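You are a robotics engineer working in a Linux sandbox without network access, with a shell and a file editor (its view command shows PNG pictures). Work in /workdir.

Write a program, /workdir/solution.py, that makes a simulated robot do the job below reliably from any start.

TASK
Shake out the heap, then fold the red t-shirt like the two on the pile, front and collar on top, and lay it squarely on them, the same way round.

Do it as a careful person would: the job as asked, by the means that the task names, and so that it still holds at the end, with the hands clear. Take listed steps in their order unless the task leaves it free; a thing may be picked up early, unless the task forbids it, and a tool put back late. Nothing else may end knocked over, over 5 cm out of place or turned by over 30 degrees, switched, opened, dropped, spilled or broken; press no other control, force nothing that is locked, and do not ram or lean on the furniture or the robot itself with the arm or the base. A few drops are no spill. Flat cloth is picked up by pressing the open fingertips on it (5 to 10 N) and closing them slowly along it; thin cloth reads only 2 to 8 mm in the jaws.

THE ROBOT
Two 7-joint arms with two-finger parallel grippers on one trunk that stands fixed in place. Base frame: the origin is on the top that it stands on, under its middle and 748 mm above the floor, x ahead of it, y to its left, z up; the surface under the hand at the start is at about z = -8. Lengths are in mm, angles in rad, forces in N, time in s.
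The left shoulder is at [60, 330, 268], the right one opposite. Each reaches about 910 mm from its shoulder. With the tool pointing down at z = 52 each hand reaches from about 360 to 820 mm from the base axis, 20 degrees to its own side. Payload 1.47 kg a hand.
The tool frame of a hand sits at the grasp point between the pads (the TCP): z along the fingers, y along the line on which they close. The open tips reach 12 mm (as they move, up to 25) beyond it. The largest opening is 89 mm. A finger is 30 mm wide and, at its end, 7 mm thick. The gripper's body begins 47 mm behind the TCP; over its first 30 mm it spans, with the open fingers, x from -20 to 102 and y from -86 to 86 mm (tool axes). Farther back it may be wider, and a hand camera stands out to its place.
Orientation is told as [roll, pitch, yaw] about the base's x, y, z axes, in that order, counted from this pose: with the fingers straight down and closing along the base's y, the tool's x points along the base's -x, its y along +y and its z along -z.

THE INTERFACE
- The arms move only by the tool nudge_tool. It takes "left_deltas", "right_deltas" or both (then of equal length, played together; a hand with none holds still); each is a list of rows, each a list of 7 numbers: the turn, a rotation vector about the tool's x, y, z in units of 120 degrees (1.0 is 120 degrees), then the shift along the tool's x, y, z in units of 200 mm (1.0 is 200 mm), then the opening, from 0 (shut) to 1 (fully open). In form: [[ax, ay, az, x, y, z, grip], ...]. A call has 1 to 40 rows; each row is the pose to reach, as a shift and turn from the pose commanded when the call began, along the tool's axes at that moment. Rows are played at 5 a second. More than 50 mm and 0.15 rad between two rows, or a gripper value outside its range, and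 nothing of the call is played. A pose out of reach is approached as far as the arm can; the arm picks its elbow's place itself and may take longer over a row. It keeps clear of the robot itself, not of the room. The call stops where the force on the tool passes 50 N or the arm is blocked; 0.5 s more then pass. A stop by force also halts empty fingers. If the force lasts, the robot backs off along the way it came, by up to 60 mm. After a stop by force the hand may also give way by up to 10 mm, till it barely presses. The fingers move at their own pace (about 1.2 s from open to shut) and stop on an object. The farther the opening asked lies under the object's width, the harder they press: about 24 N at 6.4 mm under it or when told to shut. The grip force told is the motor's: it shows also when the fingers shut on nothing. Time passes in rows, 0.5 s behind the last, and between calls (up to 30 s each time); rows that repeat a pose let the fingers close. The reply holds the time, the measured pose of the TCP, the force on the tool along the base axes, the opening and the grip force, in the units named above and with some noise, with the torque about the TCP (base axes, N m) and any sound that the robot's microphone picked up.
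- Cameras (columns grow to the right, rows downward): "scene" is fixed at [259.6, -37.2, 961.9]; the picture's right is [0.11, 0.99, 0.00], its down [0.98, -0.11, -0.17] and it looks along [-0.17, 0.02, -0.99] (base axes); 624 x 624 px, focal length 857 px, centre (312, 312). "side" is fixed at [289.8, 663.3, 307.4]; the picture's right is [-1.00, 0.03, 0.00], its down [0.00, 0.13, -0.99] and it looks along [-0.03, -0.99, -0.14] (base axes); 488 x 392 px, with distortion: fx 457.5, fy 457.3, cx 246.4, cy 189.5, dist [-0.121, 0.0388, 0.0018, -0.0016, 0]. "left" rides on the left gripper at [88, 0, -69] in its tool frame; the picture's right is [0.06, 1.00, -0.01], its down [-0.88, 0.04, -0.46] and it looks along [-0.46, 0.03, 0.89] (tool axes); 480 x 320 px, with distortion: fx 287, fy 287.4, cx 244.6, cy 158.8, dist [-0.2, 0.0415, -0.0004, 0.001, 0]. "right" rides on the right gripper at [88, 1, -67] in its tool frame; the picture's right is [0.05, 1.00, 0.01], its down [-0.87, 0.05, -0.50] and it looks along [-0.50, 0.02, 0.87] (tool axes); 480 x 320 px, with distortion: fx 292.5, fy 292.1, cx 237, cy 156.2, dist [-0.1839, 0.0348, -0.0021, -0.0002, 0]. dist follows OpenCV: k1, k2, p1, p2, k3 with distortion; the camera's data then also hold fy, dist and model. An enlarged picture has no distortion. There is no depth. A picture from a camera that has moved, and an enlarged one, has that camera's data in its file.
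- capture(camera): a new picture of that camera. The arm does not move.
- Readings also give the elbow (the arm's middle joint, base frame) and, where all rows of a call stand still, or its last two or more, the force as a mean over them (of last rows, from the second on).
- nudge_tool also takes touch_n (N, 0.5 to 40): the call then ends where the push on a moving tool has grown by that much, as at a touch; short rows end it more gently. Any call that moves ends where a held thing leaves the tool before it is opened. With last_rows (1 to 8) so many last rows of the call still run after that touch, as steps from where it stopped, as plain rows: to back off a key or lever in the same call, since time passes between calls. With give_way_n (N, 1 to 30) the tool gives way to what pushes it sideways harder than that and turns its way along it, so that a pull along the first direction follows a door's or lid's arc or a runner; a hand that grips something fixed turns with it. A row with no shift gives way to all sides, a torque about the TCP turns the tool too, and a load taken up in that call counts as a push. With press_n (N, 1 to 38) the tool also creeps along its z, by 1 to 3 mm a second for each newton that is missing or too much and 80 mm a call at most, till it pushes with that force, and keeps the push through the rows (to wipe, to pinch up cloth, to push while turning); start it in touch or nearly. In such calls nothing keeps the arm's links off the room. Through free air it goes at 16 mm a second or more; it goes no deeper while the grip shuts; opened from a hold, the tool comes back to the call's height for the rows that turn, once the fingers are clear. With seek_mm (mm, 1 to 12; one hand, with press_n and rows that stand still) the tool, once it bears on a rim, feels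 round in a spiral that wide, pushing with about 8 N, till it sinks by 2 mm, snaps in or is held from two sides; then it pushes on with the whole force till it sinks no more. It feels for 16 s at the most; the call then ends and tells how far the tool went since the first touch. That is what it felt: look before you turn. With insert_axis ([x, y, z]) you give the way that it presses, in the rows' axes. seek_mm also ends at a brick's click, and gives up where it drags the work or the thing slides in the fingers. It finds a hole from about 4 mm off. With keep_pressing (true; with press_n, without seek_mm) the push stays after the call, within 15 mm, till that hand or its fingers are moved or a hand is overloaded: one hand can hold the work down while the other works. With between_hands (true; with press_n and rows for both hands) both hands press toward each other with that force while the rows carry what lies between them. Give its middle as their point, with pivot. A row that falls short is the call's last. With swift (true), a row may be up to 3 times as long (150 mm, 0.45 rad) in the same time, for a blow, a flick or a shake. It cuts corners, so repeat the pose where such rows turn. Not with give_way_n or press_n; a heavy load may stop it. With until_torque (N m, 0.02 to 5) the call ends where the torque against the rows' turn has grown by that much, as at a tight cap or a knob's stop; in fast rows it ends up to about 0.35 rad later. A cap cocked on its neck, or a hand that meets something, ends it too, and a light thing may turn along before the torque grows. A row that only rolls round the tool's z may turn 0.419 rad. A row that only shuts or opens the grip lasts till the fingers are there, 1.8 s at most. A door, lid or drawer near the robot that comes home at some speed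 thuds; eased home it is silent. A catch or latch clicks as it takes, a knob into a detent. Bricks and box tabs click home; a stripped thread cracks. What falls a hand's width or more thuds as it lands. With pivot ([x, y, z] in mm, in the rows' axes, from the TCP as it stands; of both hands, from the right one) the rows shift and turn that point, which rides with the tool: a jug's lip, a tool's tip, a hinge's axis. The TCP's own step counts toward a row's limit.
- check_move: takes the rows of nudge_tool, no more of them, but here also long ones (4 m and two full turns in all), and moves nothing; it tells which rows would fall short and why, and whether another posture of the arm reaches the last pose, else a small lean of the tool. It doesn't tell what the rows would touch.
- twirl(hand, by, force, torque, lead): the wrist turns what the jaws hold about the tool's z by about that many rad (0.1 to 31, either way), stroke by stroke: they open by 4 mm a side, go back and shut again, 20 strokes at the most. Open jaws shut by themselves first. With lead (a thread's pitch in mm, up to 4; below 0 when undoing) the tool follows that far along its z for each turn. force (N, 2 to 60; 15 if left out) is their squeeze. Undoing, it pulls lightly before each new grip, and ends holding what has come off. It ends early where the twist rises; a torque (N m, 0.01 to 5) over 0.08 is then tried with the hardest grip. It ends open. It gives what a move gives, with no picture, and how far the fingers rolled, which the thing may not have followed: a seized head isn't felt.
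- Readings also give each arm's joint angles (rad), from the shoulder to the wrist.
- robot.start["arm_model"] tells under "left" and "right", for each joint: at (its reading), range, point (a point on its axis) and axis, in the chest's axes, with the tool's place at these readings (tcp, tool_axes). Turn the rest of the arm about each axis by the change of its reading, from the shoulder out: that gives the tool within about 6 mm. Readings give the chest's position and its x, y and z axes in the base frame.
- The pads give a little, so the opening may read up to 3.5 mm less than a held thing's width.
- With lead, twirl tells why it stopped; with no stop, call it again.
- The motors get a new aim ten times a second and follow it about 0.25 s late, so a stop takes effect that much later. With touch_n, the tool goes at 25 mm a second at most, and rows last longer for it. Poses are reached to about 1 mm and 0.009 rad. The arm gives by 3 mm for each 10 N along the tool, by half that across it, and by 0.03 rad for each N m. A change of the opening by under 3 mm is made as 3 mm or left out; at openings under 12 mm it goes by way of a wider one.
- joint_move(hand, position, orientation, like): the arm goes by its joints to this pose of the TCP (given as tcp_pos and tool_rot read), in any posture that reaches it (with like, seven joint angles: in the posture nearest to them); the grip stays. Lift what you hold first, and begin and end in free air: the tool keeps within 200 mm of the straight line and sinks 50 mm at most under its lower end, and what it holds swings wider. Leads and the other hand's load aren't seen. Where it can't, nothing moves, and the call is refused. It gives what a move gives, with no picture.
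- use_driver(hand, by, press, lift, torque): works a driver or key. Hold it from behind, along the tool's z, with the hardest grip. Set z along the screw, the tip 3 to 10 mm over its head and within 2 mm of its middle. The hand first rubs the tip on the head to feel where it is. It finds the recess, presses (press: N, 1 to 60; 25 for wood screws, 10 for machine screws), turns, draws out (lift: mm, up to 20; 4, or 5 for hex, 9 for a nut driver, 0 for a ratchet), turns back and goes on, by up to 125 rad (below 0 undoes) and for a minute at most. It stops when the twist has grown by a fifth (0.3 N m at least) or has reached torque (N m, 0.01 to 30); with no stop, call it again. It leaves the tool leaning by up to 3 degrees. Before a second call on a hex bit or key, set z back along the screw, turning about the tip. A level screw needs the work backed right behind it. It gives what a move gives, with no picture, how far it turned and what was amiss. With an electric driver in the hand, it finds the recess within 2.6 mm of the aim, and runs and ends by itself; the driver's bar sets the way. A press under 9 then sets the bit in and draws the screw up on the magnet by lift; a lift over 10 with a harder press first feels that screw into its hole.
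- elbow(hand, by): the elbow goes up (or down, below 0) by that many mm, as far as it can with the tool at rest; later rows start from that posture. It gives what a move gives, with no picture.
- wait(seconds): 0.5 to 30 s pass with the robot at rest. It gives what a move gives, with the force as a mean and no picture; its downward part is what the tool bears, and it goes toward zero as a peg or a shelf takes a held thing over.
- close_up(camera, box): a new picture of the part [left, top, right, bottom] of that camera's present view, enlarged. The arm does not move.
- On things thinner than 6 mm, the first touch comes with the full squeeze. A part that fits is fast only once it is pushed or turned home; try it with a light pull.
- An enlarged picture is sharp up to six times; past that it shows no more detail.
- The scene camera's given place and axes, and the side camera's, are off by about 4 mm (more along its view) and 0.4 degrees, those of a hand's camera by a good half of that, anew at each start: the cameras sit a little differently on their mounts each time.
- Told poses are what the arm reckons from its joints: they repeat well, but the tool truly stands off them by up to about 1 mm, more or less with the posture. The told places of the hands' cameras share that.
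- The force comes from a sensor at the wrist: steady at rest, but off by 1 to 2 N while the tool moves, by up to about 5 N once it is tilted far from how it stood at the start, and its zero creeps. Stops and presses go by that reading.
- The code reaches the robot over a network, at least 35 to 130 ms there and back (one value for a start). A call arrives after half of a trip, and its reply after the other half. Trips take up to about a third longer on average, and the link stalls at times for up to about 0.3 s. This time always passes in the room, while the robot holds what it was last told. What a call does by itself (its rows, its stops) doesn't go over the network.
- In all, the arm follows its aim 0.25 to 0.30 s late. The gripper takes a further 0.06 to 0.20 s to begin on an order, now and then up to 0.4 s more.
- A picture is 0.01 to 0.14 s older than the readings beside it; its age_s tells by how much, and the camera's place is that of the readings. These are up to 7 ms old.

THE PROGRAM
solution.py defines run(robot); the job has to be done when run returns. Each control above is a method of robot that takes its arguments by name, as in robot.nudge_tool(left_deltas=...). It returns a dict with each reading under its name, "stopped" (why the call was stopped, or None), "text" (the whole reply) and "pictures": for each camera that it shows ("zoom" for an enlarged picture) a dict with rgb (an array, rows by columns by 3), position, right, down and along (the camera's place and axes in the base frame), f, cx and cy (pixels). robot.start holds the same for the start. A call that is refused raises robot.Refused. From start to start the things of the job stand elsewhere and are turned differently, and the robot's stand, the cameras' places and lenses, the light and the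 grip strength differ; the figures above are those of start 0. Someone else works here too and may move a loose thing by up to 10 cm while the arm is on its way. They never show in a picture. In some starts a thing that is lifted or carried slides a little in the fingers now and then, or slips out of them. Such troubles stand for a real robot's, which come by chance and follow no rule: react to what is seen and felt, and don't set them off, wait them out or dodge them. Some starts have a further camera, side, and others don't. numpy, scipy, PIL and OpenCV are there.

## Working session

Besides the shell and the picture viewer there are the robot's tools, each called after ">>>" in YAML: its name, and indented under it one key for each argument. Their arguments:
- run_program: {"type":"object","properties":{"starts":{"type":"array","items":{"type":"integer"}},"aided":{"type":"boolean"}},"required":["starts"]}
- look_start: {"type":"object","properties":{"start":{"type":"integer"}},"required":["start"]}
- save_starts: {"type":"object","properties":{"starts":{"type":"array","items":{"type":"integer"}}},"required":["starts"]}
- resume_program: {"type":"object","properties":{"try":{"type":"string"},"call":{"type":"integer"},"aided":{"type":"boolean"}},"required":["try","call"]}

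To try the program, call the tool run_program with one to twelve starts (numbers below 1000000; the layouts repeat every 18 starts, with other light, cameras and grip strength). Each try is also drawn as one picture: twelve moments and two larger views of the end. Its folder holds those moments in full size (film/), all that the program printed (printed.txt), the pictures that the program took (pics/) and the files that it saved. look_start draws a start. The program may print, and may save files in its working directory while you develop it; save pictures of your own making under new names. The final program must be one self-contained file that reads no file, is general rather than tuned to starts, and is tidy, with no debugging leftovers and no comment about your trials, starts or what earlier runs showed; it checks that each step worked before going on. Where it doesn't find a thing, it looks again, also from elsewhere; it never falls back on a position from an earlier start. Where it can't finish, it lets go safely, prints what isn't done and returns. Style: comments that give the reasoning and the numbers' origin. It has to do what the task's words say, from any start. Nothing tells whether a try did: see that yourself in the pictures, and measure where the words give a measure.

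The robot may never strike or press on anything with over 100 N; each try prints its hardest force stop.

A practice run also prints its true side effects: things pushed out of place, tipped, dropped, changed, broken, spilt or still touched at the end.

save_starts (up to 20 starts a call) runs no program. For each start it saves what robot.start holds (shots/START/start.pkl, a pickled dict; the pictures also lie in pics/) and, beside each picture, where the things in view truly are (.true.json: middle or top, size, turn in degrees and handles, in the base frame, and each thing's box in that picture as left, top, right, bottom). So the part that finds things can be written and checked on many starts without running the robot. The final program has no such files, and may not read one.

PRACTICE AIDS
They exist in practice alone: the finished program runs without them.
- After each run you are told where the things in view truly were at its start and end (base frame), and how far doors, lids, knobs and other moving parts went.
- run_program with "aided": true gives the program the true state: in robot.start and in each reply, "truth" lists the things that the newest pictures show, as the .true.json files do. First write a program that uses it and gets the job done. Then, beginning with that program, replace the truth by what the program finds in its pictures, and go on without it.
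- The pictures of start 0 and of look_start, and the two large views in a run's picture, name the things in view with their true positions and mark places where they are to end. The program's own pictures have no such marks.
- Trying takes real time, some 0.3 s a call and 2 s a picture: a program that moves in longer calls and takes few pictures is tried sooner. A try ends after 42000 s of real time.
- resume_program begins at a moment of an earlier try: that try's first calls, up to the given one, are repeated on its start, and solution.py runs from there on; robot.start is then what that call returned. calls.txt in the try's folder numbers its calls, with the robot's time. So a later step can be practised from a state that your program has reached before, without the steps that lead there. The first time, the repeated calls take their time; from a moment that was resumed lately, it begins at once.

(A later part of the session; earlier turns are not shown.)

```bash
cd /workdir && cat src/d_plan.py
```

```text
# ---------------------------------------------------------------- planning the handling
# Limp cloth stays flat only between two hands, so every step is a pair of Grips and a pair of
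# tracks: pinch, carry, let go.

class Grip:
    """A pinch across an edge: one fingertip lands `gap` outside it, the other `bite` inside.
    The outer one does the travelling, so the cloth farther in stays where it is."""

    def __init__(self, edge, out, bite, gap):
        self.out, self.jaw, self.opening = out, angle_of(out), bite + gap
        self.middle = edge + out * (gap - bite) / 2
        self.held = edge - out * (bite - 3)

    def press(self, z, tilt=0.0):
        return Station(self.middle, z, self.jaw, self.opening, pressing=True, tilt=tilt)


def edge_grip(outline, inside, out, bite, gap=8.0):
    """The Grip on the edge that lies along `out` from a place, be that edge ragged or aslant."""
    reach = outline.reach(inside + np.outer([-10, 0, 10], left_of(out)), out)
    spread = min(reach.max() - reach[1], 12)
    return Grip(inside + (reach[1] + spread) * out, out, bite + spread, gap)


def end_grips(body, overs, bite, gap=8.0):
    return [edge_grip(body.outline, body.at(60.0, over), -body.up, bite, gap) for over in overs]


def hem_grips(body):
    return end_grips(body, np.array([1, -1]) * (body.width / 2 - 17), 24)


def corner_pairs(outline, tried, room):
    """Pairs of Grips on the tips of a heap, most promising first. Tips that are sharp and far
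    apart are likely to be the shirt's own corners; those just tried did not open it. A pinch
    on the pile would take the yellow shirt along."""
    hull = cv2.convexHull(outline.edge.astype(np.float32))
    cloth = outline.grid.place(np.argwhere(outline.mask))
    tips = []
    for tip in cv2.approxPolyDP(hull, 4, True)[:, 0].astype(float):
        near = cloth[norm(cloth - tip) < 35]
        bluntness = len(near) * outline.grid.cell ** 2 / (PI * 35 ** 2)     # 0.25 at a square corner
        again = any(norm(tip - place) < 70 for place in tried)
        grip = Grip(tip, unit(tip - near.mean(0)), 42, 0)
        if room.off_pile(grip.middle) > 20:
            tips.append((tip, grip, 200 * max(bluntness, 0.25) + 120 * again))
    pairs = sorted(itertools.combinations(tips, 2), key=lambda p: p[0][2] + p[1][2] - norm(p[0][0] - p[1][0]))
    return [[a[1], b[1]] for a, b in pairs if norm(a[0] - b[0]) > 150]


SINKING, LETTING_GO = -7, -3        # the Stations of a track at which these begin


def letting_go(xy, z, jaw, way, lean, sweep, rise):
    """The pinched edge stands up between the fingers. They open while moving on along `way`, so
    that the trailing one tips it over. Meanwhile they `rise` only enough to clear cloth ahead."""
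    opening = 42
    return [Station(xy, z, jaw, 0, lean * way), Station(xy + sweep * way, z + rise, jaw, opening, lean * way),
            Station(xy + 1.25 * sweep * way, z + 55, jaw, opening, lean * way)]


def turning(places, heights, jaw, turn):
    """Stations on which two held points, given at its start and end, make a level turn as one."""
    start, end = np.array(places)
    half = (start[0] - start[1]) / 2
    shares = np.linspace(0, 1, 2 + int(max(abs(turn) / 0.7, norm(end - start).max() / 220)))
    return [[Station((1 - k) * start.mean(0) + k * end.mean(0) + side * norm(half) * heading(angle_of(half) + k * turn),
                     np.interp(k, [0, 1], heights), jaw[index] + k * turn) for k in shares]
            for index, side in enumerate((1, -1))]


def fold_tracks(grips, targets, way, z, thickness, sweep=40.0):
    """Turn an edge over. The arc is 3/4 as high as a half circle, which leaves the flap slack,
    so that it does not drag the rest; the hands tip over with it."""
    tracks = []
    for grip, target in zip(grips, targets):
        travel, jaw = target - grip.held, grip.jaw + wrap(angle_of(-way) - grip.jaw)
        arc = [Station(grip.held + travel * (1 - np.cos(a)) / 2, z + thickness * a / PI + 0.375 * norm(travel) * np.sin(a),
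                       np.interp(a, [0, 0.6 * PI], [grip.jaw, jaw]), lean=0.5 * way * a / PI)
               for a in np.linspace(0, PI, 6)[1:-1]]
        tracks.append([grip.press(z), *arc, *letting_go(target, z + thickness, jaw, way, 0.5, sweep, 7)])
    return tracks


# The flaps open by some 7 mm each while the packet hangs. So the strip is folded that much
# narrower than the pile, and its hem end, which will lie underneath, a little more so.
NARROWER, TAPER = 9, 3


def side_folds(body, side, line, room):
    """Ways to fold one side in, sleeve and all, about the line that lies `line` off the middle.
    The turn of the cloth takes up 6 mm of the flap, but bulges 4 mm beyond the crease. A hand
    that takes the hem's corner aslant can lean another way, and so reach farther."""
    out = side * body.across
    shoulder = np.clip(body.top(side * (body.width / 2 + 19)) - 14, 0.76 * body.length, 0.86 * body.length)
    ways = []
    for slant in heading(np.array([0, 0.7, 1.3])):
        grips = [edge_grip(body.outline, body.at(shoulder), out, 32),
                 edge_grip(body.outline, body.corners[side] + 20 * (body.up - out), slant @ [out, -body.up], 24 / slant.max())]
        targets = [g.held - out * (2 * (dot(g.held - body.hem, out) - line + more) + 2) for g, more in zip(grips, (0, TAPER))]
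        ways.append((50 * slant[1] ** 2, (grips, fold_tracks(grips, targets, -out, room.level, 11))))
    return ways


def hem_folds(body, room):
    """Ways to fold the strip in half, hem to collar. The turn of this pack takes up 12 mm. The
    collar's half is left short, since the pinch that lifts the packet rolls the fold on."""
    reach = 2 * (body.length - room.pile.length + PAR['roll']) - 12
    grips = end_grips(body, np.array([1, -1]) * (body.width / 2 - PAR['hem_in']), 28)
    targets = [g.held + body.up * (reach - 2 * dot(g.held - body.hem, body.up)) for g in grips]
    return [(40 - sweep, (grips, fold_tracks(grips, targets, body.up, room.level + 2, 18, sweep))) for sweep in (40, 22)]


def lay_tracks(grips, span, hang, tail, way, turn, room, doubt=0.0, pinch_at=None):
    """Lift the shirt clear by two Grips, draw them `span` apart, turn it and lay it down along
    `way`, its lowest part at `tail`. The hands sink as fast as they advance, so that the cloth
    is neither dragged nor slack. It is expected to `hang` so far, or up to `doubt` farther."""
    held = np.array([g.held for g in grips])
    half = np.outer([1, -1], heading(angle_of(held[0] - held[1]) + turn)) * span / 2
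    start = tail - (25 + 0.4 * doubt) * way
    # Rise over the cloth, not over its edge, lest it be swept across the bench.
    inward = -np.mean([g.out for g in grips], 0) * hang / 2
    over = held.mean(0) + inward
    if pinch_at is None:
        over = (over + tail + way * hang / 2) / 2
    aloft = over + np.outer([1, -1], unit(held[0] - held[1])) * span / 2
    z = room.level
    low = z if pinch_at is None else pinch_at
    top = room.pile_top + hang + doubt + 25
    tracks = turning([aloft, start + half], [top, top - 25], [g.jaw for g in grips], turn)
    for grip, track, off in zip(grips, tracks, half):
        jaw = grip.jaw + turn
        track[:0] = [grip.press(low), Station(grip.held + 0.25 * inward, low + 0.3 * hang, grip.jaw),
                     Station(grip.held + over - held.mean(0), top, grip.jaw)]
        track += [Station(tail + off + 10 * way, z + hang, jaw), Station(tail + off + 45 * way, z + hang - 25, jaw),
                  Station(tail + off + (hang / 2 + 15) * way, z + hang / 2, jaw),
                  Station(tail + off + (hang - 15) * way, z + 24, jaw),
                  *letting_go(tail + off + (hang + 3) * way, z + 6, jaw, way, 0.0, 36, 2)]
    return tracks


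def stacking_tracks(room, jaw, overs, cut, shift, sweep):
    """Lay the packet, which hangs from its fold with the collar down, on the pile from the
    collar's end. Where there is no room for that, the start is `cut` short or the whole is
    shifted. Some 16 mm of the packet's length are up between the fingers."""
    pile, z = room.pile, room.pile_top
    hang, end = pile.length - 10, 30 + shift
    path = [(hang - 12, hang + 32), (hang - 34, hang - 4), (hang - 78, hang - 36), (0.39 * hang, 0.5 * hang), (16, 33)]
    tracks = []
    for over in overs:
        tracks.append([Station(pile.at(end + min(along, hang - 12 - cut * (1 + 0.15 * k)), over), z + up, jaw)
                       for k, (along, up) in enumerate(path)]
                      + letting_go(pile.at(end, over), z + 13, jaw, -pile.up, 0.5, sweep, 6))
    return tracks


def best_cost(tracks, room, begun=None):
    return next(plan_tracks(tracks, room, begun))[0]


def cheapest(options, *costs, usual=0.0):
    """Of (handicap, option) pairs, the (total, option) with the least handicap plus costs. Costs
    are worked out one by one, always for the option that leads. With each that is still unknown
    taken to be `usual`, a good option is followed up before all others have been begun."""
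    queue = sorted((handicap + usual * len(costs), k, 0) for k, (handicap, _) in enumerate(options))
    while queue[0][2] < len(costs):
        total, k, done = queue[0]
        heapq.heapreplace(queue, (total - usual + costs[done](options[k][1]), k, done + 1))
    return queue[0][0], options[queue[0][1]][1]


def easiest(ways, room, stations=None):
    """The (cost, (grips, tracks)) of the best way to do a step, judged by its first `stations`."""
    return cheapest(ways, lambda way: best_cost([track[:stations] for track in way[1]], room))


def plan_stacking(room):
    """The least compromise with which both arms can lay a packet on the pile."""
    wide = room.pile.width / 2 - PAR['carry_in']
    options = [((a + b) / 3 + excess(cut, 7) + abs(shift) + (40 - sweep) / 3, ((wide - a, b - wide), cut, shift, sweep))
               for a, b, cut, shift, sweep in itertools.product((0, 18), (0, 18), (0, 14, 28), (0, 8, -8), (40, 30, 20))]
    return cheapest(options, lambda option: best_cost(stacking_tracks(room, angle_of(room.pile.up), *option), room))


def carries(packet, stacking, room):
    """Lift the face-down packet by its fold and lay it down the other way, which turns it over."""
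    overs = np.array(stacking[0]) - (PAR['taut'], -PAR['taut'])     # so that the fold is drawn taut
    grips = end_grips(packet, -overs, PAR['bite'], 12)
    held, jaw = np.array([g.held for g in grips]), grips[0].jaw
    turn = wrap(angle_of(room.pile.up) - jaw)
    ends = stacking_tracks(room, jaw + turn, *stacking)
    start, z = [track[0].pose[:2] for track in ends], ends[0][0].pose[2]
    hang = room.pile.length - 10
    middles = turning([held + 0.55 * hang * packet.up, start], [z, z], [jaw, jaw], turn)
    tracks = [[g.press(room.level + 5 - 20 * PAR['tilt'], PAR['tilt']), Station(g.held + 0.12 * hang * packet.up, room.level + 0.3 * hang, jaw),
               *middle[:-1], *end] for g, middle, end in zip(grips, middles, ends)]
    return [(0, (grips, tracks))]


# Half a flat t-shirt with drooping sleeves, in its lengths and half widths.
SHIRT_SHAPE = np.array([[0, 0.3], [0, 1], [0.2, 1], [0.4, 1], [0.62, 1], [0.68, 1.33], [0.8, 1.2], [0.9, 0.88],
                        [0.95, 0.56], [1, 0.3], [1, 0]])
OBLONG = np.array([[0, 1], [1, 1]])


def figure(shape, hem, up, width, length):
    both = np.vstack([shape, shape[::-1] * [1, -1]]) * [length, width / 2]
    return np.asarray(hem)[..., None, :] + both @ np.array([up, left_of(up)])


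def folding_costs(width, length, stacking, room, stations=None):
    """For each step of folding and stacking, a function that tells what it costs the arms if
    the shirt lies at a place (hem, up)."""
    def sketch(hem, up, shape, wide, long):
        end = hem + (length - long) * up
        grid = Grid(hem + up * length / 2, 250, 3.0, up)
        cells = (figure(shape, end, up, wide, long) - grid.origin) @ grid.axes.T / grid.cell
        mask = cv2.fillPoly(np.zeros(grid.shape, np.uint8), [cells[:, ::-1].round().astype(np.int32)], 1)
        return Body(Outline(grid, mask > 0), end, up, wide)

    narrow = room.pile.width - NARROWER
    steps = (lambda place: hem_folds(sketch(*place, OBLONG, narrow, length), room),
             lambda place: side_folds(sketch(*place, SHIRT_SHAPE, width, length), 1, narrow / 2, room),
             lambda place: side_folds(sketch(*place, SHIRT_SHAPE, width, length), -1, narrow / 2, room),
             lambda place: carries(sketch(*place, OBLONG, narrow, length / 2), stacking, room))
    return [lambda place, step=step: easiest(step(place), room, stations)[0] for step in steps]


def free_places(shape, width, length, room, handicap):
    """Ways (handicap, (hem, up)) to lay a figure on the bench. It should keep 25 mm from all
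    else, for the fingertips; of places within 25 mm of each other only the best is kept."""
    middles = Grid((360, 0), (140, 340), 10.0).places().reshape(-1, 2)
    options = []
    for up in heading(np.radians(np.arange(0, 360, 10))):
        hems = middles - up * length / 2
        rim = figure(shape, hems, up, width, length)
        margins = room.margin(np.hstack([rim, (rim[:, ::2] + middles[:, None]) / 2]))
        costs = excess(30 - margins, 7).sum(1) + norm((middles - (360, 0)) / (70, 200)) ** 2 + handicap(up)
        for _ in range(20):
            best = costs.argmin()
            options.append((costs[best], (hems[best], up)))
            costs[norm(hems - hems[best]) < 25] = np.inf
    return options


def opening_hang(span, width, length):
    """The wider a shirt is held, the less far it hangs: 2/3 of its length by its sleeves' ends."""
    return length * min(0.66 * 1.3 * width / span, 0.94)


def opening_tracks(grips, span, width, length, place, room):
    turn = wrap(angle_of(left_of(place[1])) - angle_of(grips[0].held - grips[1].held), PI)
    return lay_tracks(grips, span, opening_hang(span, width, length), *place, turn, room, doubt=30)


def plan_opening(grips, span, width, length, room, begun=None):
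    """Where to lay a shirt that is held by two tips. These are mostly the sleeves' ends, so
    they should point against the pile's collar: the last lay turns the shirt over. Else it is
    laid the way the tips point, so that they do not fold back."""
    ahead = unit(left_of(grips[0].held - grips[1].held))
    ahead *= np.sign(dot(ahead, grips[0].out + grips[1].out))
    wide = max(span / width, 1.0) + 0.05
    shape = np.array([[0, 0.3], [0, 1], [0.35, 1], [0.7, 1.1], [1.05, wide], [1.05, 0.7], [1.05, 0.25]])
    options = free_places(shape, width, opening_hang(span, width, length), room,
                          lambda up: 20 + 20 * dot(up, room.pile.up) + 20 * up[1] ** 2 + 25 * (dot(up, ahead) < 0))
    return cheapest(options, lambda place: best_cost(opening_tracks(grips, span, width, length, place, room), room, begun), usual=8)


def plan_unstacking(packet, room):
    """Grips and tracks that take the packet off the pile again. These level, narrow pinches in
    its thick end do not get down to the yellow shirt."""
    z = room.pile_top + 8
    ways = [(inset + abs(a - b) / 2, end_grips(packet, (packet.width / 2 - a, b - packet.width / 2), inset + 28, 2 - inset))
            for inset in (0, 25, 50) for a, b in ((22, 22), (22, 44), (44, 22))]
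    grips = cheapest(ways, lambda pair: best_cost([[grip.press(z)] for grip in pair], room))[1]
    hang = packet.length - dot(grips[0].held - packet.hem, packet.up)

    def tracks(place):
        turn = wrap(angle_of(place[1]) - grips[0].jaw, PI)
        return lay_tracks(grips, norm(grips[0].held - grips[1].held), hang, *place, turn, room, 2 * (packet.length - hang), z)

    places = free_places(OBLONG, 1.6 * packet.width, 1.3 * packet.length, room, lambda up: 0)
    return grips, tracks(cheapest(places, lambda place: best_cost([track[3:] for track in tracks(place)], room), usual=20)[1])


def plan_spreading(grips, flip, width, length, stacking, room):
    """Where to lay a shirt that is held by its hem, so that it can be folded there. If the arms
    cannot turn it that far at once, it is turned as far as they can."""
    def tracks(hem, up):
        turn = wrap(angle_of(up if flip else -up) - grips[0].jaw)
        span = norm(grips[0].held - grips[1].held) + 10         # taut, so that the hem does not sag
        return lay_tracks(grips, span, length - 20, hem + (length + 5) * up, -up, turn, room)

    def laying(place):
        return best_cost(tracks(*place), room)

    places = free_places(SHIRT_SHAPE, width, length, room, lambda up: 8 + 8 * dot(up, room.pile.up) + 10 * up[1] ** 2)
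    pinching, folding = (folding_costs(width, length, stacking, room, stations) for stations in (1, None))
    # A turn of more than 110 degrees would cross the arms.
    near = [(handicap, (hem, up)) for handicap, (hem, up) in places if dot(up if flip else -up, grips[0].out) > -0.35]
    cost, place = cheapest(near, *pinching, laying, *folding, usual=10)
    if cost > UNSAFE:
        least, (_, goal) = cheapest(places, *pinching, *folding, usual=10)
        if least < cost - AWKWARD:
            cost, place = cheapest([(handicap + 100 * norm(up - goal), (hem, up)) for handicap, (hem, up) in near], laying, usual=8)
    return cost, place, tracks(*place)
```

```bash
cd /workdir && cat src/e_job.py src/z_dev.py
```

```text
# ---------------------------------------------------------------- looking

class Eyes:
    """Looks straight down with a hand's camera: seen so, the height of the cloth hardly shifts
    its outline, and these cameras are the best calibrated ones."""

    def __init__(self, robot, arms, room):
        self.robot, self.arms, self.room = robot, arms, room
        self.mounts = {}
        for hand in HANDS:
            picture, axes = self.capture(hand), tool_axes(arms.pose[hand])
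            self.mounts[hand] = ((picture["position"] - np.array(robot.start[hand + "_tcp_pos"])) @ axes,
                                 picture["along"] @ axes)

    def capture(self, hand):
        self.hand, self.picture = hand, self.robot.capture(camera=hand)["pictures"][hand]
        return self.picture

    def view_pose(self, hand, middle, height, yaw):
        """The fingers fill the picture's lower corners, so `middle` is put 0.09 rad above its centre."""
        eye, gaze = self.mounts[hand]
        pose = np.array([0, 0, 0, yaw, 0, 0, FULL_OPEN])
        slant = (tool_axes(pose) @ gaze)[:2]
        pose[4:6] = np.arcsin(norm(slant)) * unit(slant)
        axes = tool_axes(pose)
        pose[:3] = [*(middle + 0.09 * height * heading(yaw)), height] - axes @ eye - tcp_offset(pose, axes)
        return pose

    def look(self, middle, height):
        views = {}
        for hand in HANDS:
            way = middle - SHOULDER[hand][:2]
            options = list(itertools.product((0, 50, 100), angle_of(way) + np.arange(0.3, 6, 0.25)))
            poses = np.array([self.view_pose(hand, middle, height - lower, yaw) for lower, yaw in options])
            views[hand] = Choices(hand, poses, np.array(options)[:, 0] / 15 + norm(way) / 1000, self.room, spare=30)
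        hand = min(HANDS, key=lambda h: views[h].cost[0])
        self.arms.open_wide()
        self.arms.reach({hand: views[hand].poses[0], OTHER[hand]: PARKED[OTHER[hand]]})
        return self.capture(hand)

    def enlarge(self, places, z, margin):
        """A close-up, within the last picture, of these places and `margin` mm round them."""
        picture = self.picture
        pixels = project(picture, np.column_stack([places, np.full(len(places), z)]))
        size = np.array(picture["rgb"].shape[1::-1])
        need = np.ptp(pixels, axis=0) + 2 * margin * picture["f"] / (picture["position"][2] - z)
        half = size * min((need / size).max(), 0.95) / 2
        middle = np.clip((pixels.min(0) + pixels.max(0)) / 2, half, size - half)
        box = np.concatenate([middle - half, middle + half]).round().astype(int).tolist()
        return self.robot.close_up(camera=self.hand, box=box)["pictures"]["zoom"]

    def overviews(self):
        """Ever more pictures of the bench: first of its middle, then from either side."""
        self.arms.open_wide()
        self.arms.reach({h: self.view_pose(h, np.array([375, 210 * SIDE[h]]), 700, PI) for h in HANDS})
        pictures = [self.capture(hand) for hand in HANDS]
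        yield pictures
        for place in ((280, 560), (280, -560), (300, 0)):
            pictures.append(self.look(np.array(place, float), 620))
            yield pictures

    def red_in(self, picture, z, grid):
        rgb, seen = grid.view(picture, z)
        mask = red_cloth(rgb, seen & self.room.on_bench(grid.places()), grid.cell)
        # Even a tight heap covers more than a hand's span squared.
        return Outline(grid, mask) if mask is not None and mask.sum() * grid.cell ** 2 > 120 ** 2 else None

    def shirt_places(self, guess):
        if guess is not None:
            yield guess
        for pictures in self.overviews():
            found = [self.red_in(picture, self.room.level + 20, self.room.grid) for picture in pictures[-2:]]
            if any(found):
                yield max(filter(None, found), key=lambda outline: outline.area).middle

    def shirt(self, guess, z, height):
        """The red shirt's outline, taken to lie at height z."""
        for place in self.shirt_places(guess):
            for _ in range(3):
                rough = self.red_in(self.look(place, height), z, Grid(place, 480, 3.0))
                if rough is None:
                    break
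                if norm(rough.middle - place) < 55:
                    return self.red_in(self.enlarge(rough.edge, z, 45), z, Grid(rough.middle, 350)) or rough
                place = rough.middle
        raise Impossible("the red shirt is nowhere to be seen")

    def yellow_place(self, pictures):
        grid, found = self.room.grid, []
        for picture in pictures:
            rgb, seen = grid.view(picture, self.room.level + 30)
            found.append(yellowest(grid, rgb, seen & self.room.on_bench(grid.places())))
        lead, place = max(found, key=lambda item: item[0])
        return place if lead > 8 else None      # the grain of wood leads by a few grey levels

    def pile(self, place, top=None):
        """The pile's top shirt and its height, or None. The outline is that of the shirt's
        rounded sides, 8 mm under its top. Two folded shirts are about 35 mm high."""
        z = self.room.level + 35 if top is None else top
        for _ in range(2):
            self.look(place, 500)
            picture = self.enlarge([place], z, 185)
            pile = find_pile(picture, z - 8, place)
            if pile is None or norm(pile.outline.middle - place) < 40:
                break
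            place = pile.outline.middle
        if pile is not None and top is None:
            hand = self.hand
            self.arms.move({hand: [shifted(self.arms.pose[hand], 140 * unit((330, 0) - place + (0, 150 * SIDE[hand])))]})
            self.capture(hand)
            z = matching_height(picture, self.enlarge([place], z, 185), pile.outline.middle, z + np.arange(-20, 31))
            pile = find_pile(picture, z - 8, pile.outline.middle)
        return pile and (pile, z)


# ---------------------------------------------------------------- handling the cloth

class Missed(Setback):
    """A grip failed. Once put back, the shirt may lie as it did before."""


class Hands:
    """Carries out pairs of tracks."""

    def __init__(self, arms, eyes, room):
        self.arms, self.eyes, self.room = arms, eyes, room
        self.deeper = 0         # after a miss, the next pinch is set this much farther in

    def holding(self):
        """Pinched cloth reads 2 mm or more, empty jaws 0."""
        return [hand for hand in HANDS if self.arms.pose[hand][6] == 0 and self.arms.width(hand) > 0.9]

    def touch_bench(self, shirt_middle):
        """The bench's height, felt at a bare place. The robot stands within about 1 cm of it."""
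        room, arms = self.room, self.arms
        places = Grid((390, 0), (120, 480), 20.0).places().reshape(-1, 2)
        clear = np.minimum(room.margin(places), norm(places - shirt_middle) - 200)
        place = places[(np.minimum(clear, 90) - abs(norm(abs(places) - SHOULDER["left"][:2]) - 370) / 10).argmax()]
        hand = "left" if place[1] > 0 else "right"
        pose = np.array([*place, 20, PI + angle_of(place - SHOULDER[hand][:2]), 0, 0, 40])
        pose = Choices(hand, pose + np.outer(np.linspace(-2.4, 2.4, 9), np.eye(7)[3]), 0.0, room, spare=40).poses[0]
        arms.reach({hand: shifted(pose, up=130), OTHER[hand]: PARKED[OTHER[hand]]})
        arms.move({hand: [pose]})
        if arms.play({hand: [shifted(pose, up=-1.5 * k) for k in range(1, 36)]}, touch_n=3):
            raise Impossible("the bench's top was not felt")
        level = arms.pose[hand][2]
        arms.move({hand: [shifted(pose, up=130)]})
        return level

    def approach(self, tracks):
        """Bring the hands over their first Stations, in a way that lets them reach all others."""
        for cost, plan in itertools.islice(plan_tracks(tracks, self.room), 4):
            say('plan', round(cost), {h: p[[0, -3]].round(2).tolist() for h, p in plan.items()})  #D
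            if cost < UNSAFE:
                first = {hand: poses[0] for hand, poses in plan.items()}
                self.arms.reach(stand_off(first, self.room, 140))
                if self.arms.can(plan):
                    self.arms.move({hand: [shifted(pose, up=75)] for hand, pose in first.items()}, 25)
                    return plan
        raise Setback("the arms cannot do that where the shirt lies")

    def pinch(self, outline, grips, tracks):
        """Press the open fingertips on the cloth and close them along it. Gives the plan."""
        arms, plan = self.arms, self.approach(tracks)
        for hand in HANDS:
            moved = drift(self.eyes.capture(hand), plan[hand][0][2] + 6, outline, plan[hand][0][:2], 70, redness)
            say('drift', moved)  #D
            if norm(moved) > 25:
                raise Missed("the shirt has been moved")
        grips = {hand: min(grips, key=lambda g: norm(g.middle - plan[hand][0, :2])) for hand in HANDS}
        arms.move({hand: [shifted(plan[hand][0], -self.deeper * grip.out, up, grip.opening + 2 * self.deeper)
                          for up in (20, 4)] for hand, grip in grips.items()})
        rows = {hand: [shifted(pose, (grips[hand].held - grips[hand].middle) * k, opening=pose[6] * (1 - k))
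                       for k in (0, 0, 0, 0, 0.25, 0.5, 0.75, 1, 1)] for hand, pose in arms.pose.items()}
        closed = arms.play(rows, press_n=9.5 if self.deeper else 7)
        arms.trail = [{hand: shifted(pose, up=12) for hand, pose in arms.pose.items()}]
        if not closed or len(self.holding()) < 2:
            self.deeper = min(self.deeper + 4, 8)
            raise Missed("a pinch came up empty")
        self.deeper = 0
        return plan

    def follow(self, plan, first, last, stride):
        self.arms.move({hand: poses[first:last] for hand, poses in plan.items()}, stride)
        if len(self.holding()) < 2:
            raise Missed("the shirt slipped out of the fingers")

    def travel(self, plan, first, last, period):
        """Carry hanging cloth in a whole number of its swings (`period` rows), so that it ends still."""
        way = max(norm(np.diff(poses[first - 1:last, :3], axis=0)).sum() for poses in plan.values())
        self.follow(plan, first, last, max(way, 1) / (period * np.ceil(max(way, 1) / (36 * period))))

    def stretch(self, plan, most):
        """Draw the hands apart until the cloth is taut, then ease it. Gives their distance."""
        arms = self.arms
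        apart, planned = (plan["left"][k, :2] - plan["right"][k, :2] for k in (2, 3))
        rows = {hand: [] for hand in HANDS}
        for span, (hand, poses) in itertools.product(np.linspace(norm(apart), most, 25)[1:], plan.items()):
            share = np.clip((span - norm(apart)) / max(norm(planned) - norm(apart), (most - norm(apart)) / 2), 0, 1)
            pose = poses[2] + share * (poses[3] - poses[2]) * [0, 0, 0, 0, 1, 1, 0]
            rows[hand].append(shifted(pose, SIDE[hand] * unit(apart) * (span - norm(apart)) / 2))
        shapes = [arm_shape(hand, np.array(rows[hand]))[0] for hand in HANDS]
        clear = np.cumprod([arms.hazard(left[None], right[None]) < AWKWARD for left, right in zip(*shapes)]).sum()
        if clear:
            arms.play({hand: rows[hand][:clear] for hand in HANDS}, touch_n=4)
            arms.move({h: [shifted(arms.pose[h], -SIDE[h] * unit(apart) * 8)] for h in HANDS})
        return norm(arms.pose["left"][:2] - arms.pose["right"][:2])

    def shake(self):
        arms = self.arms
        arms.play({h: [shifted(arms.pose[h], up=up) for up in (-25, 30, -35, 30, -35, 0)] for h in HANDS}, swift=True)

    def release(self, plan):
        """The fingers take about 0.6 s to open, so the first three rows are short."""
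        paths = {}
        for hand, (*_, down, swept, risen) in plan.items():
            way = unit(swept[:2] - down[:2])
            paths[hand] = [shifted(down, way * by, (swept[2] - down[2]) * by / 16, share * swept[6])
                           for by, share in ((3, 0.6), (8, 1), (16, 1))]
            paths[hand] += [swept, risen]
        self.arms.move(paths)
        self.withdraw()

    def withdraw(self):
        arms = self.arms
        up = np.clip(self.room.level + 170 - min(pose[2] for pose in arms.pose.values()), 0, 120)
        arms.move({hand: [pose] for hand, pose in stand_off(arms.pose, self.room, up).items()})

    def let_go(self):
        """After a setback: take what is held back the way it came, open the fingers and rise."""
        arms = self.arms
        with contextlib.suppress(Setback, arms.robot.Refused):
            if self.holding():
                arms.move({hand: [poses[hand] for poses in reversed(arms.trail)] for hand in HANDS}, 46)
        with contextlib.suppress(Setback, arms.robot.Refused):
            arms.move({h: [shifted(pose, up=up, opening=max(pose[6], 36)) for up in (2, 2, 60)]
                       for h, pose in arms.pose.items()})
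            self.withdraw()


# ---------------------------------------------------------------- the job

class Job:
    """The steps of the task. Each begins with a look, which also checks the step before it."""

    def __init__(self, robot):
        self.room = Room()
        self.arms = Arms(robot, self.room)
        self.eyes = Eyes(robot, self.arms, self.room)
        self.hands = Hands(self.arms, self.eyes, self.room)
        self.place = None           # where the shirt is thought to lie
        self.stacking = None        # how it is to go on the pile
        self.shaken = False

    def get_bearings(self):
        room, eyes = self.room, self.eyes
        for pictures in eyes.overviews():
            room.survey(pictures)
            heaps = [eyes.red_in(picture, 20, room.grid) for picture in pictures]
            place = eyes.yellow_place(pictures[-2:])
            pile = eyes.pile(place) if any(heaps) and place is not None else None
            if pile:
                break
        else:
            raise Impossible("the heap and the pile were not both found")
        room.set_pile(*pile)
        self.place = max(filter(None, heaps), key=lambda outline: outline.area).middle
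        room.level = self.hands.touch_bench(self.place)
        cost, self.stacking = plan_stacking(room)
        say('room', room.level, room.depth, 'pile', room.pile.outline.middle, np.degrees(angle_of(room.pile.up)), room.pile.width, room.pile.length, room.pile_top, 'stacking', cost, self.stacking)  #D
        # A t-shirt is folded to a little over half its width, and in half lengthwise.
        self.width, self.length = 1.8 * room.pile.width, 1.97 * room.pile.length

    def see(self, thickness=4, height=650):
        outline = self.eyes.shirt(self.place, self.room.level + thickness, height)
        self.place = outline.middle
        return outline

    def persist(self, step, *arguments):
        """A step whose pinch missed is begun anew."""
        for _ in range(4):
            try:
                return step(*arguments)
            except Missed as miss:
                print(f"Trying again: {miss}.")
                self.hands.let_go()
        raise Setback("the cloth could not be pinched")

    def shake_out(self, outline, tried):
        """Lift the heap by two tips, draw it taut, shake it and lay it out. Gives where the tips end."""
        room, hands = self.room, self.hands
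        pairs = corner_pairs(outline, tried, room)[:8]
        if not pairs:
            raise Impossible("the shirt has no two tips that can be taken")
        for grips in pairs:
            cost, place = plan_opening(grips, 1.3 * self.width, self.width, self.length, room)
            if cost < AWKWARD:
                break
        apart = norm(grips[0].held - grips[1].held)
        say('opening', cost, place, apart)  #D
        plan = hands.pinch(outline, grips, opening_tracks(grips, 1.3 * self.width, self.width, self.length, place, room))
        hands.follow(plan, 1, 3, 45)
        span = hands.stretch(plan, max(1.6 * self.width, apart + 40))
        say('span', span)  #D
        hands.shake()
        self.shaken = True
        if abs(span / self.width - 1.3) > 0.12:
            place = plan_opening(grips, span, self.width, self.length, room, plan)[1]
        plan = next(plan_tracks(opening_tracks(grips, span, self.width, self.length, place, room), room, plan))[1]
        self.lay(plan)
        return [poses[LETTING_GO, :2] for poses in plan.values()]

    def lay(self, plan):
        self.hands.travel(plan, 4, SINKING, 5.45)       # a hanging shirt swings once in 1.1 s
        self.place = np.mean([poses[[SINKING, LETTING_GO], :2] for poses in plan.values()], (0, 1))
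        self.hands.follow(plan, SINKING, LETTING_GO + 1, [27, 30, 40, 40, 14])
        self.hands.release(plan)

    def lay_by_hem(self, body, flip):
        grips = hem_grips(body)
        cost, place, tracks = plan_spreading(grips, flip, self.width, self.length, self.stacking, self.room)
        say('spreading', flip, cost, place)  #D
        plan = self.hands.pinch(body.outline, grips, tracks)
        self.hands.follow(plan, 1, 3, 45)
        self.hands.shake()
        self.shaken = True
        self.lay(plan)

    def face_up(self, body, z):
        picture = self.eyes.enlarge([body.at(body.length - 35)], z, 95)
        score, off = neckline(picture, z, body)
        say('neckline', score, off)  #D
        return score > NECKLINE_SHOWS

    def spread(self):
        """Get the shirt to lie flat and face down, at a place where it can be folded."""
        room, tried, by_hem = self.room, [], 0
        for _ in range(14):
            tag('spread')  #D
            if _ > PAR['loops']: break  #D
            outline = self.see()
            body = find_body(outline, 0.82 * self.width, 1.2 * self.width)
            flat = body is not None and lies_flat(body)
            face_up = flat and self.face_up(body, room.level + 4)
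            say('body', body and (body.hem, body.up, body.width, body.length, body.roughness, body.top(np.linspace(-.6, .6, 13) * body.width)), flat, face_up)  #D
            if flat:
                self.width, self.length, by_hem = body.width, body.length, 0
                cost = max(step((body.hem, body.up)) for step in folding_costs(body.width, body.length, self.stacking, room))
                say('folding cost', cost)  #D
                if self.shaken and not face_up and cost < UNSAFE:
                    return body
            try:
                if body is not None and by_hem < 3:
                    self.lay_by_hem(body, face_up)
                    by_hem += 1
                else:
                    tried, by_hem = self.shake_out(outline, tried), 0
            except Setback as setback:
                print(f"Trying again: {setback}.")
                self.hands.let_go()
        raise Impossible("the shirt would not lie flat")

    def turn_over(self, outline, ways):
        plan = self.hands.pinch(outline, *easiest(ways, self.room)[1])
        self.hands.follow(plan, 1, LETTING_GO + 1, 32)
        self.hands.release(plan)

    def expect(self, up, width, length, thickness=4, height=650):
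        """Look at the shirt, which should by now be an oblong of about that size."""
        outline = self.see(thickness, height)
        body = folded_body(outline, up, 0.8 if width < 1.1 * self.room.pile.width else 0.5)
        say('expect', width, length, 'got', body.hem, body.up, body.width, body.length, body.roughness, overhang(body))  #D
        if abs(body.width - width) > 30 or abs(body.length - length) > 35 or body.roughness > 16:
            raise Setback("a fold did not lie as it should")
        return body

    def fold_side(self, up, side, width, narrower):
        tag('side')  #D
        body = self.expect(up, width, self.length)
        self.turn_over(body.outline, side_folds(body, side, narrower - body.width / 2, self.room))

    def fold_hem(self, up):
        tag('strip')  #D
        body = self.expect(up, self.room.pile.width - NARROWER, self.length, 7)
        self.turn_over(body.outline, hem_folds(body, self.room))
        self.place = body.at(0.75 * body.length)

    def fold(self, body):
        widths = np.linspace(body.width, self.room.pile.width - NARROWER, 3)
        self.persist(self.fold_side, body.up, 1, *widths[:2])
        self.persist(self.fold_side, body.up, -1, *widths[1:])
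        self.persist(self.fold_hem, body.up)

    def stack(self, up):
        room, hands = self.room, self.hands
        tag('pile')  #D
        pile = self.eyes.pile(room.pile.outline.middle, room.pile_top)
        if pile:
            room.set_pile(*pile)
        tag('packet')  #D
        packet = self.expect(up, room.pile.width - NARROWER, room.pile.length + PAR['roll'] / 2, 12, 500)
        plan = hands.pinch(packet.outline, *easiest(carries(packet, self.stacking, room), room)[1])
        hands.follow(plan, 1, 3, 40)
        hands.travel(plan, 3, SINKING, 3.9)       # the packet swings once in 0.8 s
        tag('hang')  #D
        for hand in HANDS:  #D
            say('pile drift', drift(self.eyes.capture(hand), room.pile_top - 8, room.pile.outline, room.pile.outline.middle, 170, yellowness))  #D
        self.side_view(150)  #D
        hands.follow(plan, SINKING, LETTING_GO + 1, [20, 30, 36, 36, 14])
        hands.release(plan)
        tag('laid'); self.side_view(40)  #D
        self.place = room.pile.outline.middle

    def side_view(self, z):  #D
        if 'side' in self.arms.robot.start['pictures']:  #D
            self.arms.robot.capture(camera='side')  #D
  #D
    def inspect(self):
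        """What is amiss with the shirt on the pile, if anything."""
        pile, z = self.room.pile, self.room.pile_top + 10
        tag('final')  #D
        body = folded_body(self.see(z - self.room.level, 500), pile.up)
        ways = np.array([pile.up, -pile.up, pile.across, -pile.across]).T
        edges = (body.outline.edge @ ways).max(0) - (pile.outline.edge @ ways).max(0)
        face_up = self.face_up(body, z)
        print('edges', edges.round(), 'size', round(body.width), round(body.length), 'turn', np.degrees(wrap(angle_of(body.up) - angle_of(pile.up))).round(), 'over', round(overhang(body)), 'rough', round(body.roughness, 1), face_up)  #D
        if abs(edges).max() > 25:
            return "its edges are not on the pile's"
        if overhang(body) > 15:
            return "a part of it sticks out"
        return None if face_up else "its collar does not show"

    def unstack(self):
        room, hands = self.room, self.hands
        tag('unstack')  #D
        packet = folded_body(self.see(room.pile_top + 10 - room.level, 500), room.pile.up)
        plan = hands.pinch(packet.outline, *plan_unstacking(packet, room))
        hands.follow(plan, 1, 4, 40)
        self.lay(plan)

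    def pat(self):  #D
        room, arms = self.room, self.arms  #D
        hand = 'left' if room.pile.outline.middle[1] > 0 else 'right'  #D
        for along in (70, 125, 175):  #D
            pose = min((Station(room.pile.at(along), room.pile_top + 50, angle_of(room.pile.across), 50, pressing=True).choices(hand, t * PI, room) for t in range(-2, 3)), key=lambda c: c.cost[0]).poses[0]  #D
            arms.reach({hand: shifted(pose, up=80), OTHER[hand]: PARKED[OTHER[hand]]})  #D
            arms.move({hand: [pose, shifted(pose, up=-28)]})  #D
            arms.play({hand: [arms.pose[hand]] * 6}, press_n=12)  #D
            arms.move({hand: [shifted(pose, up=80)]})  #D
        tag('fin2'); self.see(room.pile_top + 10 - room.level, 500)  #D
  #D
    def work(self):
        """Gives what is amiss with the shirt on the pile at the end, if anything."""
        self.get_bearings()
        for tries_left in reversed(range(PAR['tries'])):
            try:
                body = self.spread()
                self.fold(body)
                self.persist(self.stack, body.up)
            except Setback as setback:
                print(f"Starting over: {setback}.")
                self.hands.let_go()
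                continue
            fault = self.inspect()
            if PAR['pat']: self.pat()  #D
            fault = fault or (PAR['redo'] and tries_left and 'forced')  #D
            if not fault or not tries_left:
                return fault
            print(f"Starting over: {fault}.")
            try:
                self.persist(self.unstack)
            except Setback:
                self.hands.let_go()
                return fault
        raise Impossible("the shirt could not be folded")


def run(robot):
    job = Job(robot)
    try:
        fault = job.work()
        print(f"The shirt is on the pile, but {fault}." if fault else "The red shirt lies folded on the pile.")
    except (Impossible, Setback, robot.Refused) as reason:
        job.hands.let_go()
        print(f"The red shirt is not folded and on the pile: {reason}.")


_run = run
HEAPS = [[292, -71], [157, 69], [357, 120], [327, -50], [355, -35], [367, 34], [376, -197], [328, -42], [196, 151], [286, 184], [178, -176], [363, -182], [386, -13], [290, 210], [337, 6], [275, -99], [324, -171], [269, -62]]
def run(robot):
    global say, tag
    import traceback
    r = Logged(robot); say = r.say
    def tag(t): r.tag = t
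    t = r.truth.get('red t-shirt')
    if t:
        layout = int(np.argmin(norm(np.array(HEAPS) - t['centre'][:2]))); PAR.update(VAR.get(layout, {})); say('VAR', layout, VAR.get(layout))
    try: _run(r)
    except Exception:
        s = traceback.format_exc(); say(s); print(s[-300:])
    say('END', time.time() - r.t0)
```

```bash
cd /workdir && cat devlog.py lg.sh fin.py st.py ed.py; ls; ls runs | tail -30
```

```text
import time, pickle, sys
KEYS = [[317.5, 43.1, 369.3], [318.6, 35.2, 369.7], [530.5, 82.3, 351.5], [318.6, 32.6, 369.6], [388.0, 49.8, 293.1], [378.1, 100.6, 350.2], [383.2, 79.9, 311.7], [387.5, 56.4, 282.2], [383.7, 73.4, 337.6], [446.0, 124.6, 270.8], [317.5, 43.7, 369.5], [376.6, 109.9, 342.5]]
def variant(robot): return int(np.argmin(np.linalg.norm(np.array(KEYS) - robot.start['left_tcp_pos'], axis=1)))
class Logged:
    def __init__(s, robot):
        s.r = robot; s.start = robot.start; s.Refused = robot.Refused; s.t0 = time.time(); s.f = open('log.txt', 'w'); s.pics = []; s.tag = ''
        s.truth = {t['name']: t for t in robot.start.get('truth', [])}
        np.set_printoptions(precision=2, suppress=True, linewidth=200)
    def say(s, *a): print(*a, file=s.f, flush=True)
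    def __getattr__(s, name):
        def call(**kw):
            f = sys._getframe(1); who = []
            while f and f.f_code.co_name != 'run': who.append(f.f_code.co_name); f = f.f_back
            who = '<'.join(w for w in who if w not in ('play', 'move', '<genexpr>', '<lambda>'))[:40]
            try: l = getattr(s.r, name)(**kw)
            except s.Refused as e:
                s.say('REFUSED', name, who, e); raise
            s.truth.update({t['name']: t for t in l.get('truth', [])})
            if name == 'check_move': s.say('   check', who, l['text'][:260])
            elif l.get('pictures'):
                p = dict(next(iter(l['pictures'].values()))); p['tag'] = s.tag + '_' + kw['camera'] + ('Z' if name == 'close_up' else ''); p['truth'] = dict(s.truth); p['who'] = who
                t = s.truth.get('red t-shirt', {})
                s.say('   pic', len(s.pics), p['tag'], who, {k: t[k] for k in ('own_corners', 'neck', 'lies_open', 'top_z') if k in t})
                s.pics.append(p); pickle.dump(s.pics, open('pics.pkl', 'wb'))
            else:
                hs = [h for h in HANDS if h + '_deltas' in kw or kw.get('hand') == h]
                s.say(f"[{time.time()-s.t0:.0f}s t={l['t']:.1f}] {who}", (l['stopped'] or '')[:100], *[f"| {h[0]} {np.round(l[h+'_tcp_pos']).astype(int)} F{l[h+'_force']} w{l[h+'_gripper_width']} el{np.round(l[h+'_elbow']).astype(int)} j7 {l[h+'_joint angles'][6]:.1f}" for h in hs], *[x[:200] for x in l['text'].split('\n') if 'short' in x])
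            return l
        return call
#!/bin/bash
# lg.sh run pattern : condensed log
grep -E "${2:-^(room|opening|span|spreading|plan|body|neck|folding|expect|REFUSED)|stopped|short}" /workdir/runs/$1/log.txt | sed -E 's/np.float64//g; s/array//g; s/([0-9]\.[0-9]{2})[0-9]+/\1/g; s/([0-9]{2})\.[0-9]*/\1/g; s/[()]//g; s/ +/ /g; s/, /,/g' | cut -c1-${3:-230}
# fin.py RUNGLOBS [w] [cols] [tags]: packet/final views turned collar-up, with the pile's outline
import sys,pickle,glob,cv2,numpy as np
from parts import *; from mont import mont
w=int(sys.argv[2]) if len(sys.argv)>2 else 320; cols=int(sys.argv[3]) if len(sys.argv)>3 else 4
tags=(sys.argv[4] if len(sys.argv)>4 else 'final').split(',')
ims=[]
for d in sorted(sum((glob.glob(f'runs/{g}') for g in sys.argv[1].split(',')),[]),key=lambda d:(d[:8],int(d.split('start')[1].split('_')[0]))):
    P=pickle.load(open(d+'/pics.pkl','rb')); L=[l for l in open(d+'/log.txt') if l.startswith('room')]
    if not L: continue
    t=L[0].replace('[',' ').replace(']',' ').split(); lev=float(t[1]); mid=np.array([float(t[4]),float(t[5])]); top=float(t[9])
    pp=[p for p in P if p['who'].startswith('enlarge<pile')][-1]; pile=find_pile(pp,top-8,mid)
    for tg in tags:
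        Q=[p for p in P if p['who'].startswith('enlarge<shirt') and p['tag'].startswith(tg)]
        pass
    for tg,p in [(tg,p) for p in P for tg in tags if p['who'].startswith('enlarge<shirt') and p['tag'].startswith(tg)]:
        if tg.startswith('fin'): g=Grid(pile.outline.middle,150,300/(w-1),-pile.up); z=top+10
        else:
            z=lev+8; ray=p['along']+(240-p['cx'])/p['f']*p['right']+(160-p['cy'])/p['f']*p['down']; c=(p['position']+ray*(z-p['position'][2])/ray[2])[:2]
            h=150 if tg=='packet' else 260
            up=[l for l in open(d+'/log.txt') if l.startswith('expect')][-1].replace('[',' ').replace(']',' ').split(); up=unit(np.array([float(up[6]),float(up[7])]))
            g=Grid(c,h,2*h/(w-1),-up)
        im=g.view(p,z)[0]; im=np.ascontiguousarray(np.clip(im*min(2,235/np.percentile(im[w//3:2*w//3,w//3:2*w//3,0],90)),0,255).astype(np.uint8)[:,:,::-1]); im=cv2.resize(im,(w,w))
        if tg.startswith('fin'): cv2.polylines(im,[(((pile.outline.edge-g.origin)@g.axes.T/g.cell)[:,::-1]).round().astype(np.int32)],True,(0,255,0),1)
        cv2.putText(im,d.split('start')[1]+' '+tg,(3,14),0,.5,(255,255,255),1); ims.append(im)
cv2.imwrite('tmp/a.png',mont(ims,cols))
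# st.py RUNGLOB [width] : one row per run, ortho views of every shirt look
import sys,pickle,glob,cv2,numpy as np
from geo import *; from mont import mont
w=int(sys.argv[2]) if len(sys.argv)>2 else 220; cols=int(sys.argv[3]) if len(sys.argv)>3 else 7
skip=(sys.argv[4] if len(sys.argv)>4 else '').split(',')
ims=[]
for d in sorted(sum((glob.glob(f'runs/{g}') for g in sys.argv[1].split(',')),[])):
    P=[p for p in pickle.load(open(d+'/pics.pkl','rb')) if p['who'].startswith('enlarge<shirt')][1:]
    P=[p for i,p in enumerate(P) if not (i and p['tag'].startswith('side') and P[i-1]['tag'].startswith('spread')) and p['tag'].split('_')[0] not in skip]
    for p in P:
        ray=p['along']+(240-p['cx'])/p['f']*p['right']+(160-p['cy'])/p['f']*p['down']; z=35 if 'final' in p['tag'] else 0
        c=p['position']+ray*(z-p['position'][2])/ray[2]; h=170 if p['tag'][:3] in('pac','fin') else 290
        im=np.ascontiguousarray(ortho(p,z,c[0]-h,c[0]+h,c[1]-h,c[1]+h,2*h/w)[:w,:w,::-1]); cv2.putText(im,f"{d.split('start')[1]} {p['tag'].split('_')[0]} {c[0]:.0f},{c[1]:.0f}",(3,12),0,.4,(255,255,255),1); ims.append(im)
    if len(sys.argv)<6: ims+=[np.zeros((w,w,3),np.uint8)]*(-len(ims)%cols)
cv2.imwrite('tmp/a.png',mont(ims,cols))
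import glob
def F(k): return glob.glob(f'/workdir/src/{k}_*.py')[0]
def sub(k,a,b):
    f=F(k); s=open(f).read(); assert s.count(a)==1,(f,a,s.count(a)); open(f,'w').write(s.replace(a,b))
def cut(k,a,b,new):
    """replace from a up to (not including) b"""
    f=F(k); s=open(f).read(); assert s.count(a)==1,(f,a,s.count(a)); i=s.index(a); j=s.index(b,i+1) if b else len(s); open(f,'w').write(s[:i]+new+s[j:])
__pycache__
an1.py
an2.py
an3.py
build.sh
data.py
dev1.py
devlog.py
e1.py
e2.py
e3.py
e4.py
e5.py
e6.py
e7.py
ed.py
fake.py
fake2.py
fin.py
fk.py
geo.py
lg.sh
lib0.py
mk.sh
mont.py
parts.py
pics
rooms.py
runs
shots
show.py
solution.py
src
st.py
start0
t1.py
t2.py
t3.py
t4.py
t5.py
t6.py
tmp
tr.py
tr2.py
var.py
016_start64
016_start65
016_start66
016_start68
016_start69
016_start71
017_start219
017_start76
017_start77
017_start78
017_start79
017_start81
017_start83
017_start84
017_start86
017_start87
017_start88
017_start89
018_start101
018_start102
018_start104
018_start237
018_start72
018_start73
018_start74
018_start80
018_start82
018_start94
018_start96
018_start97
```

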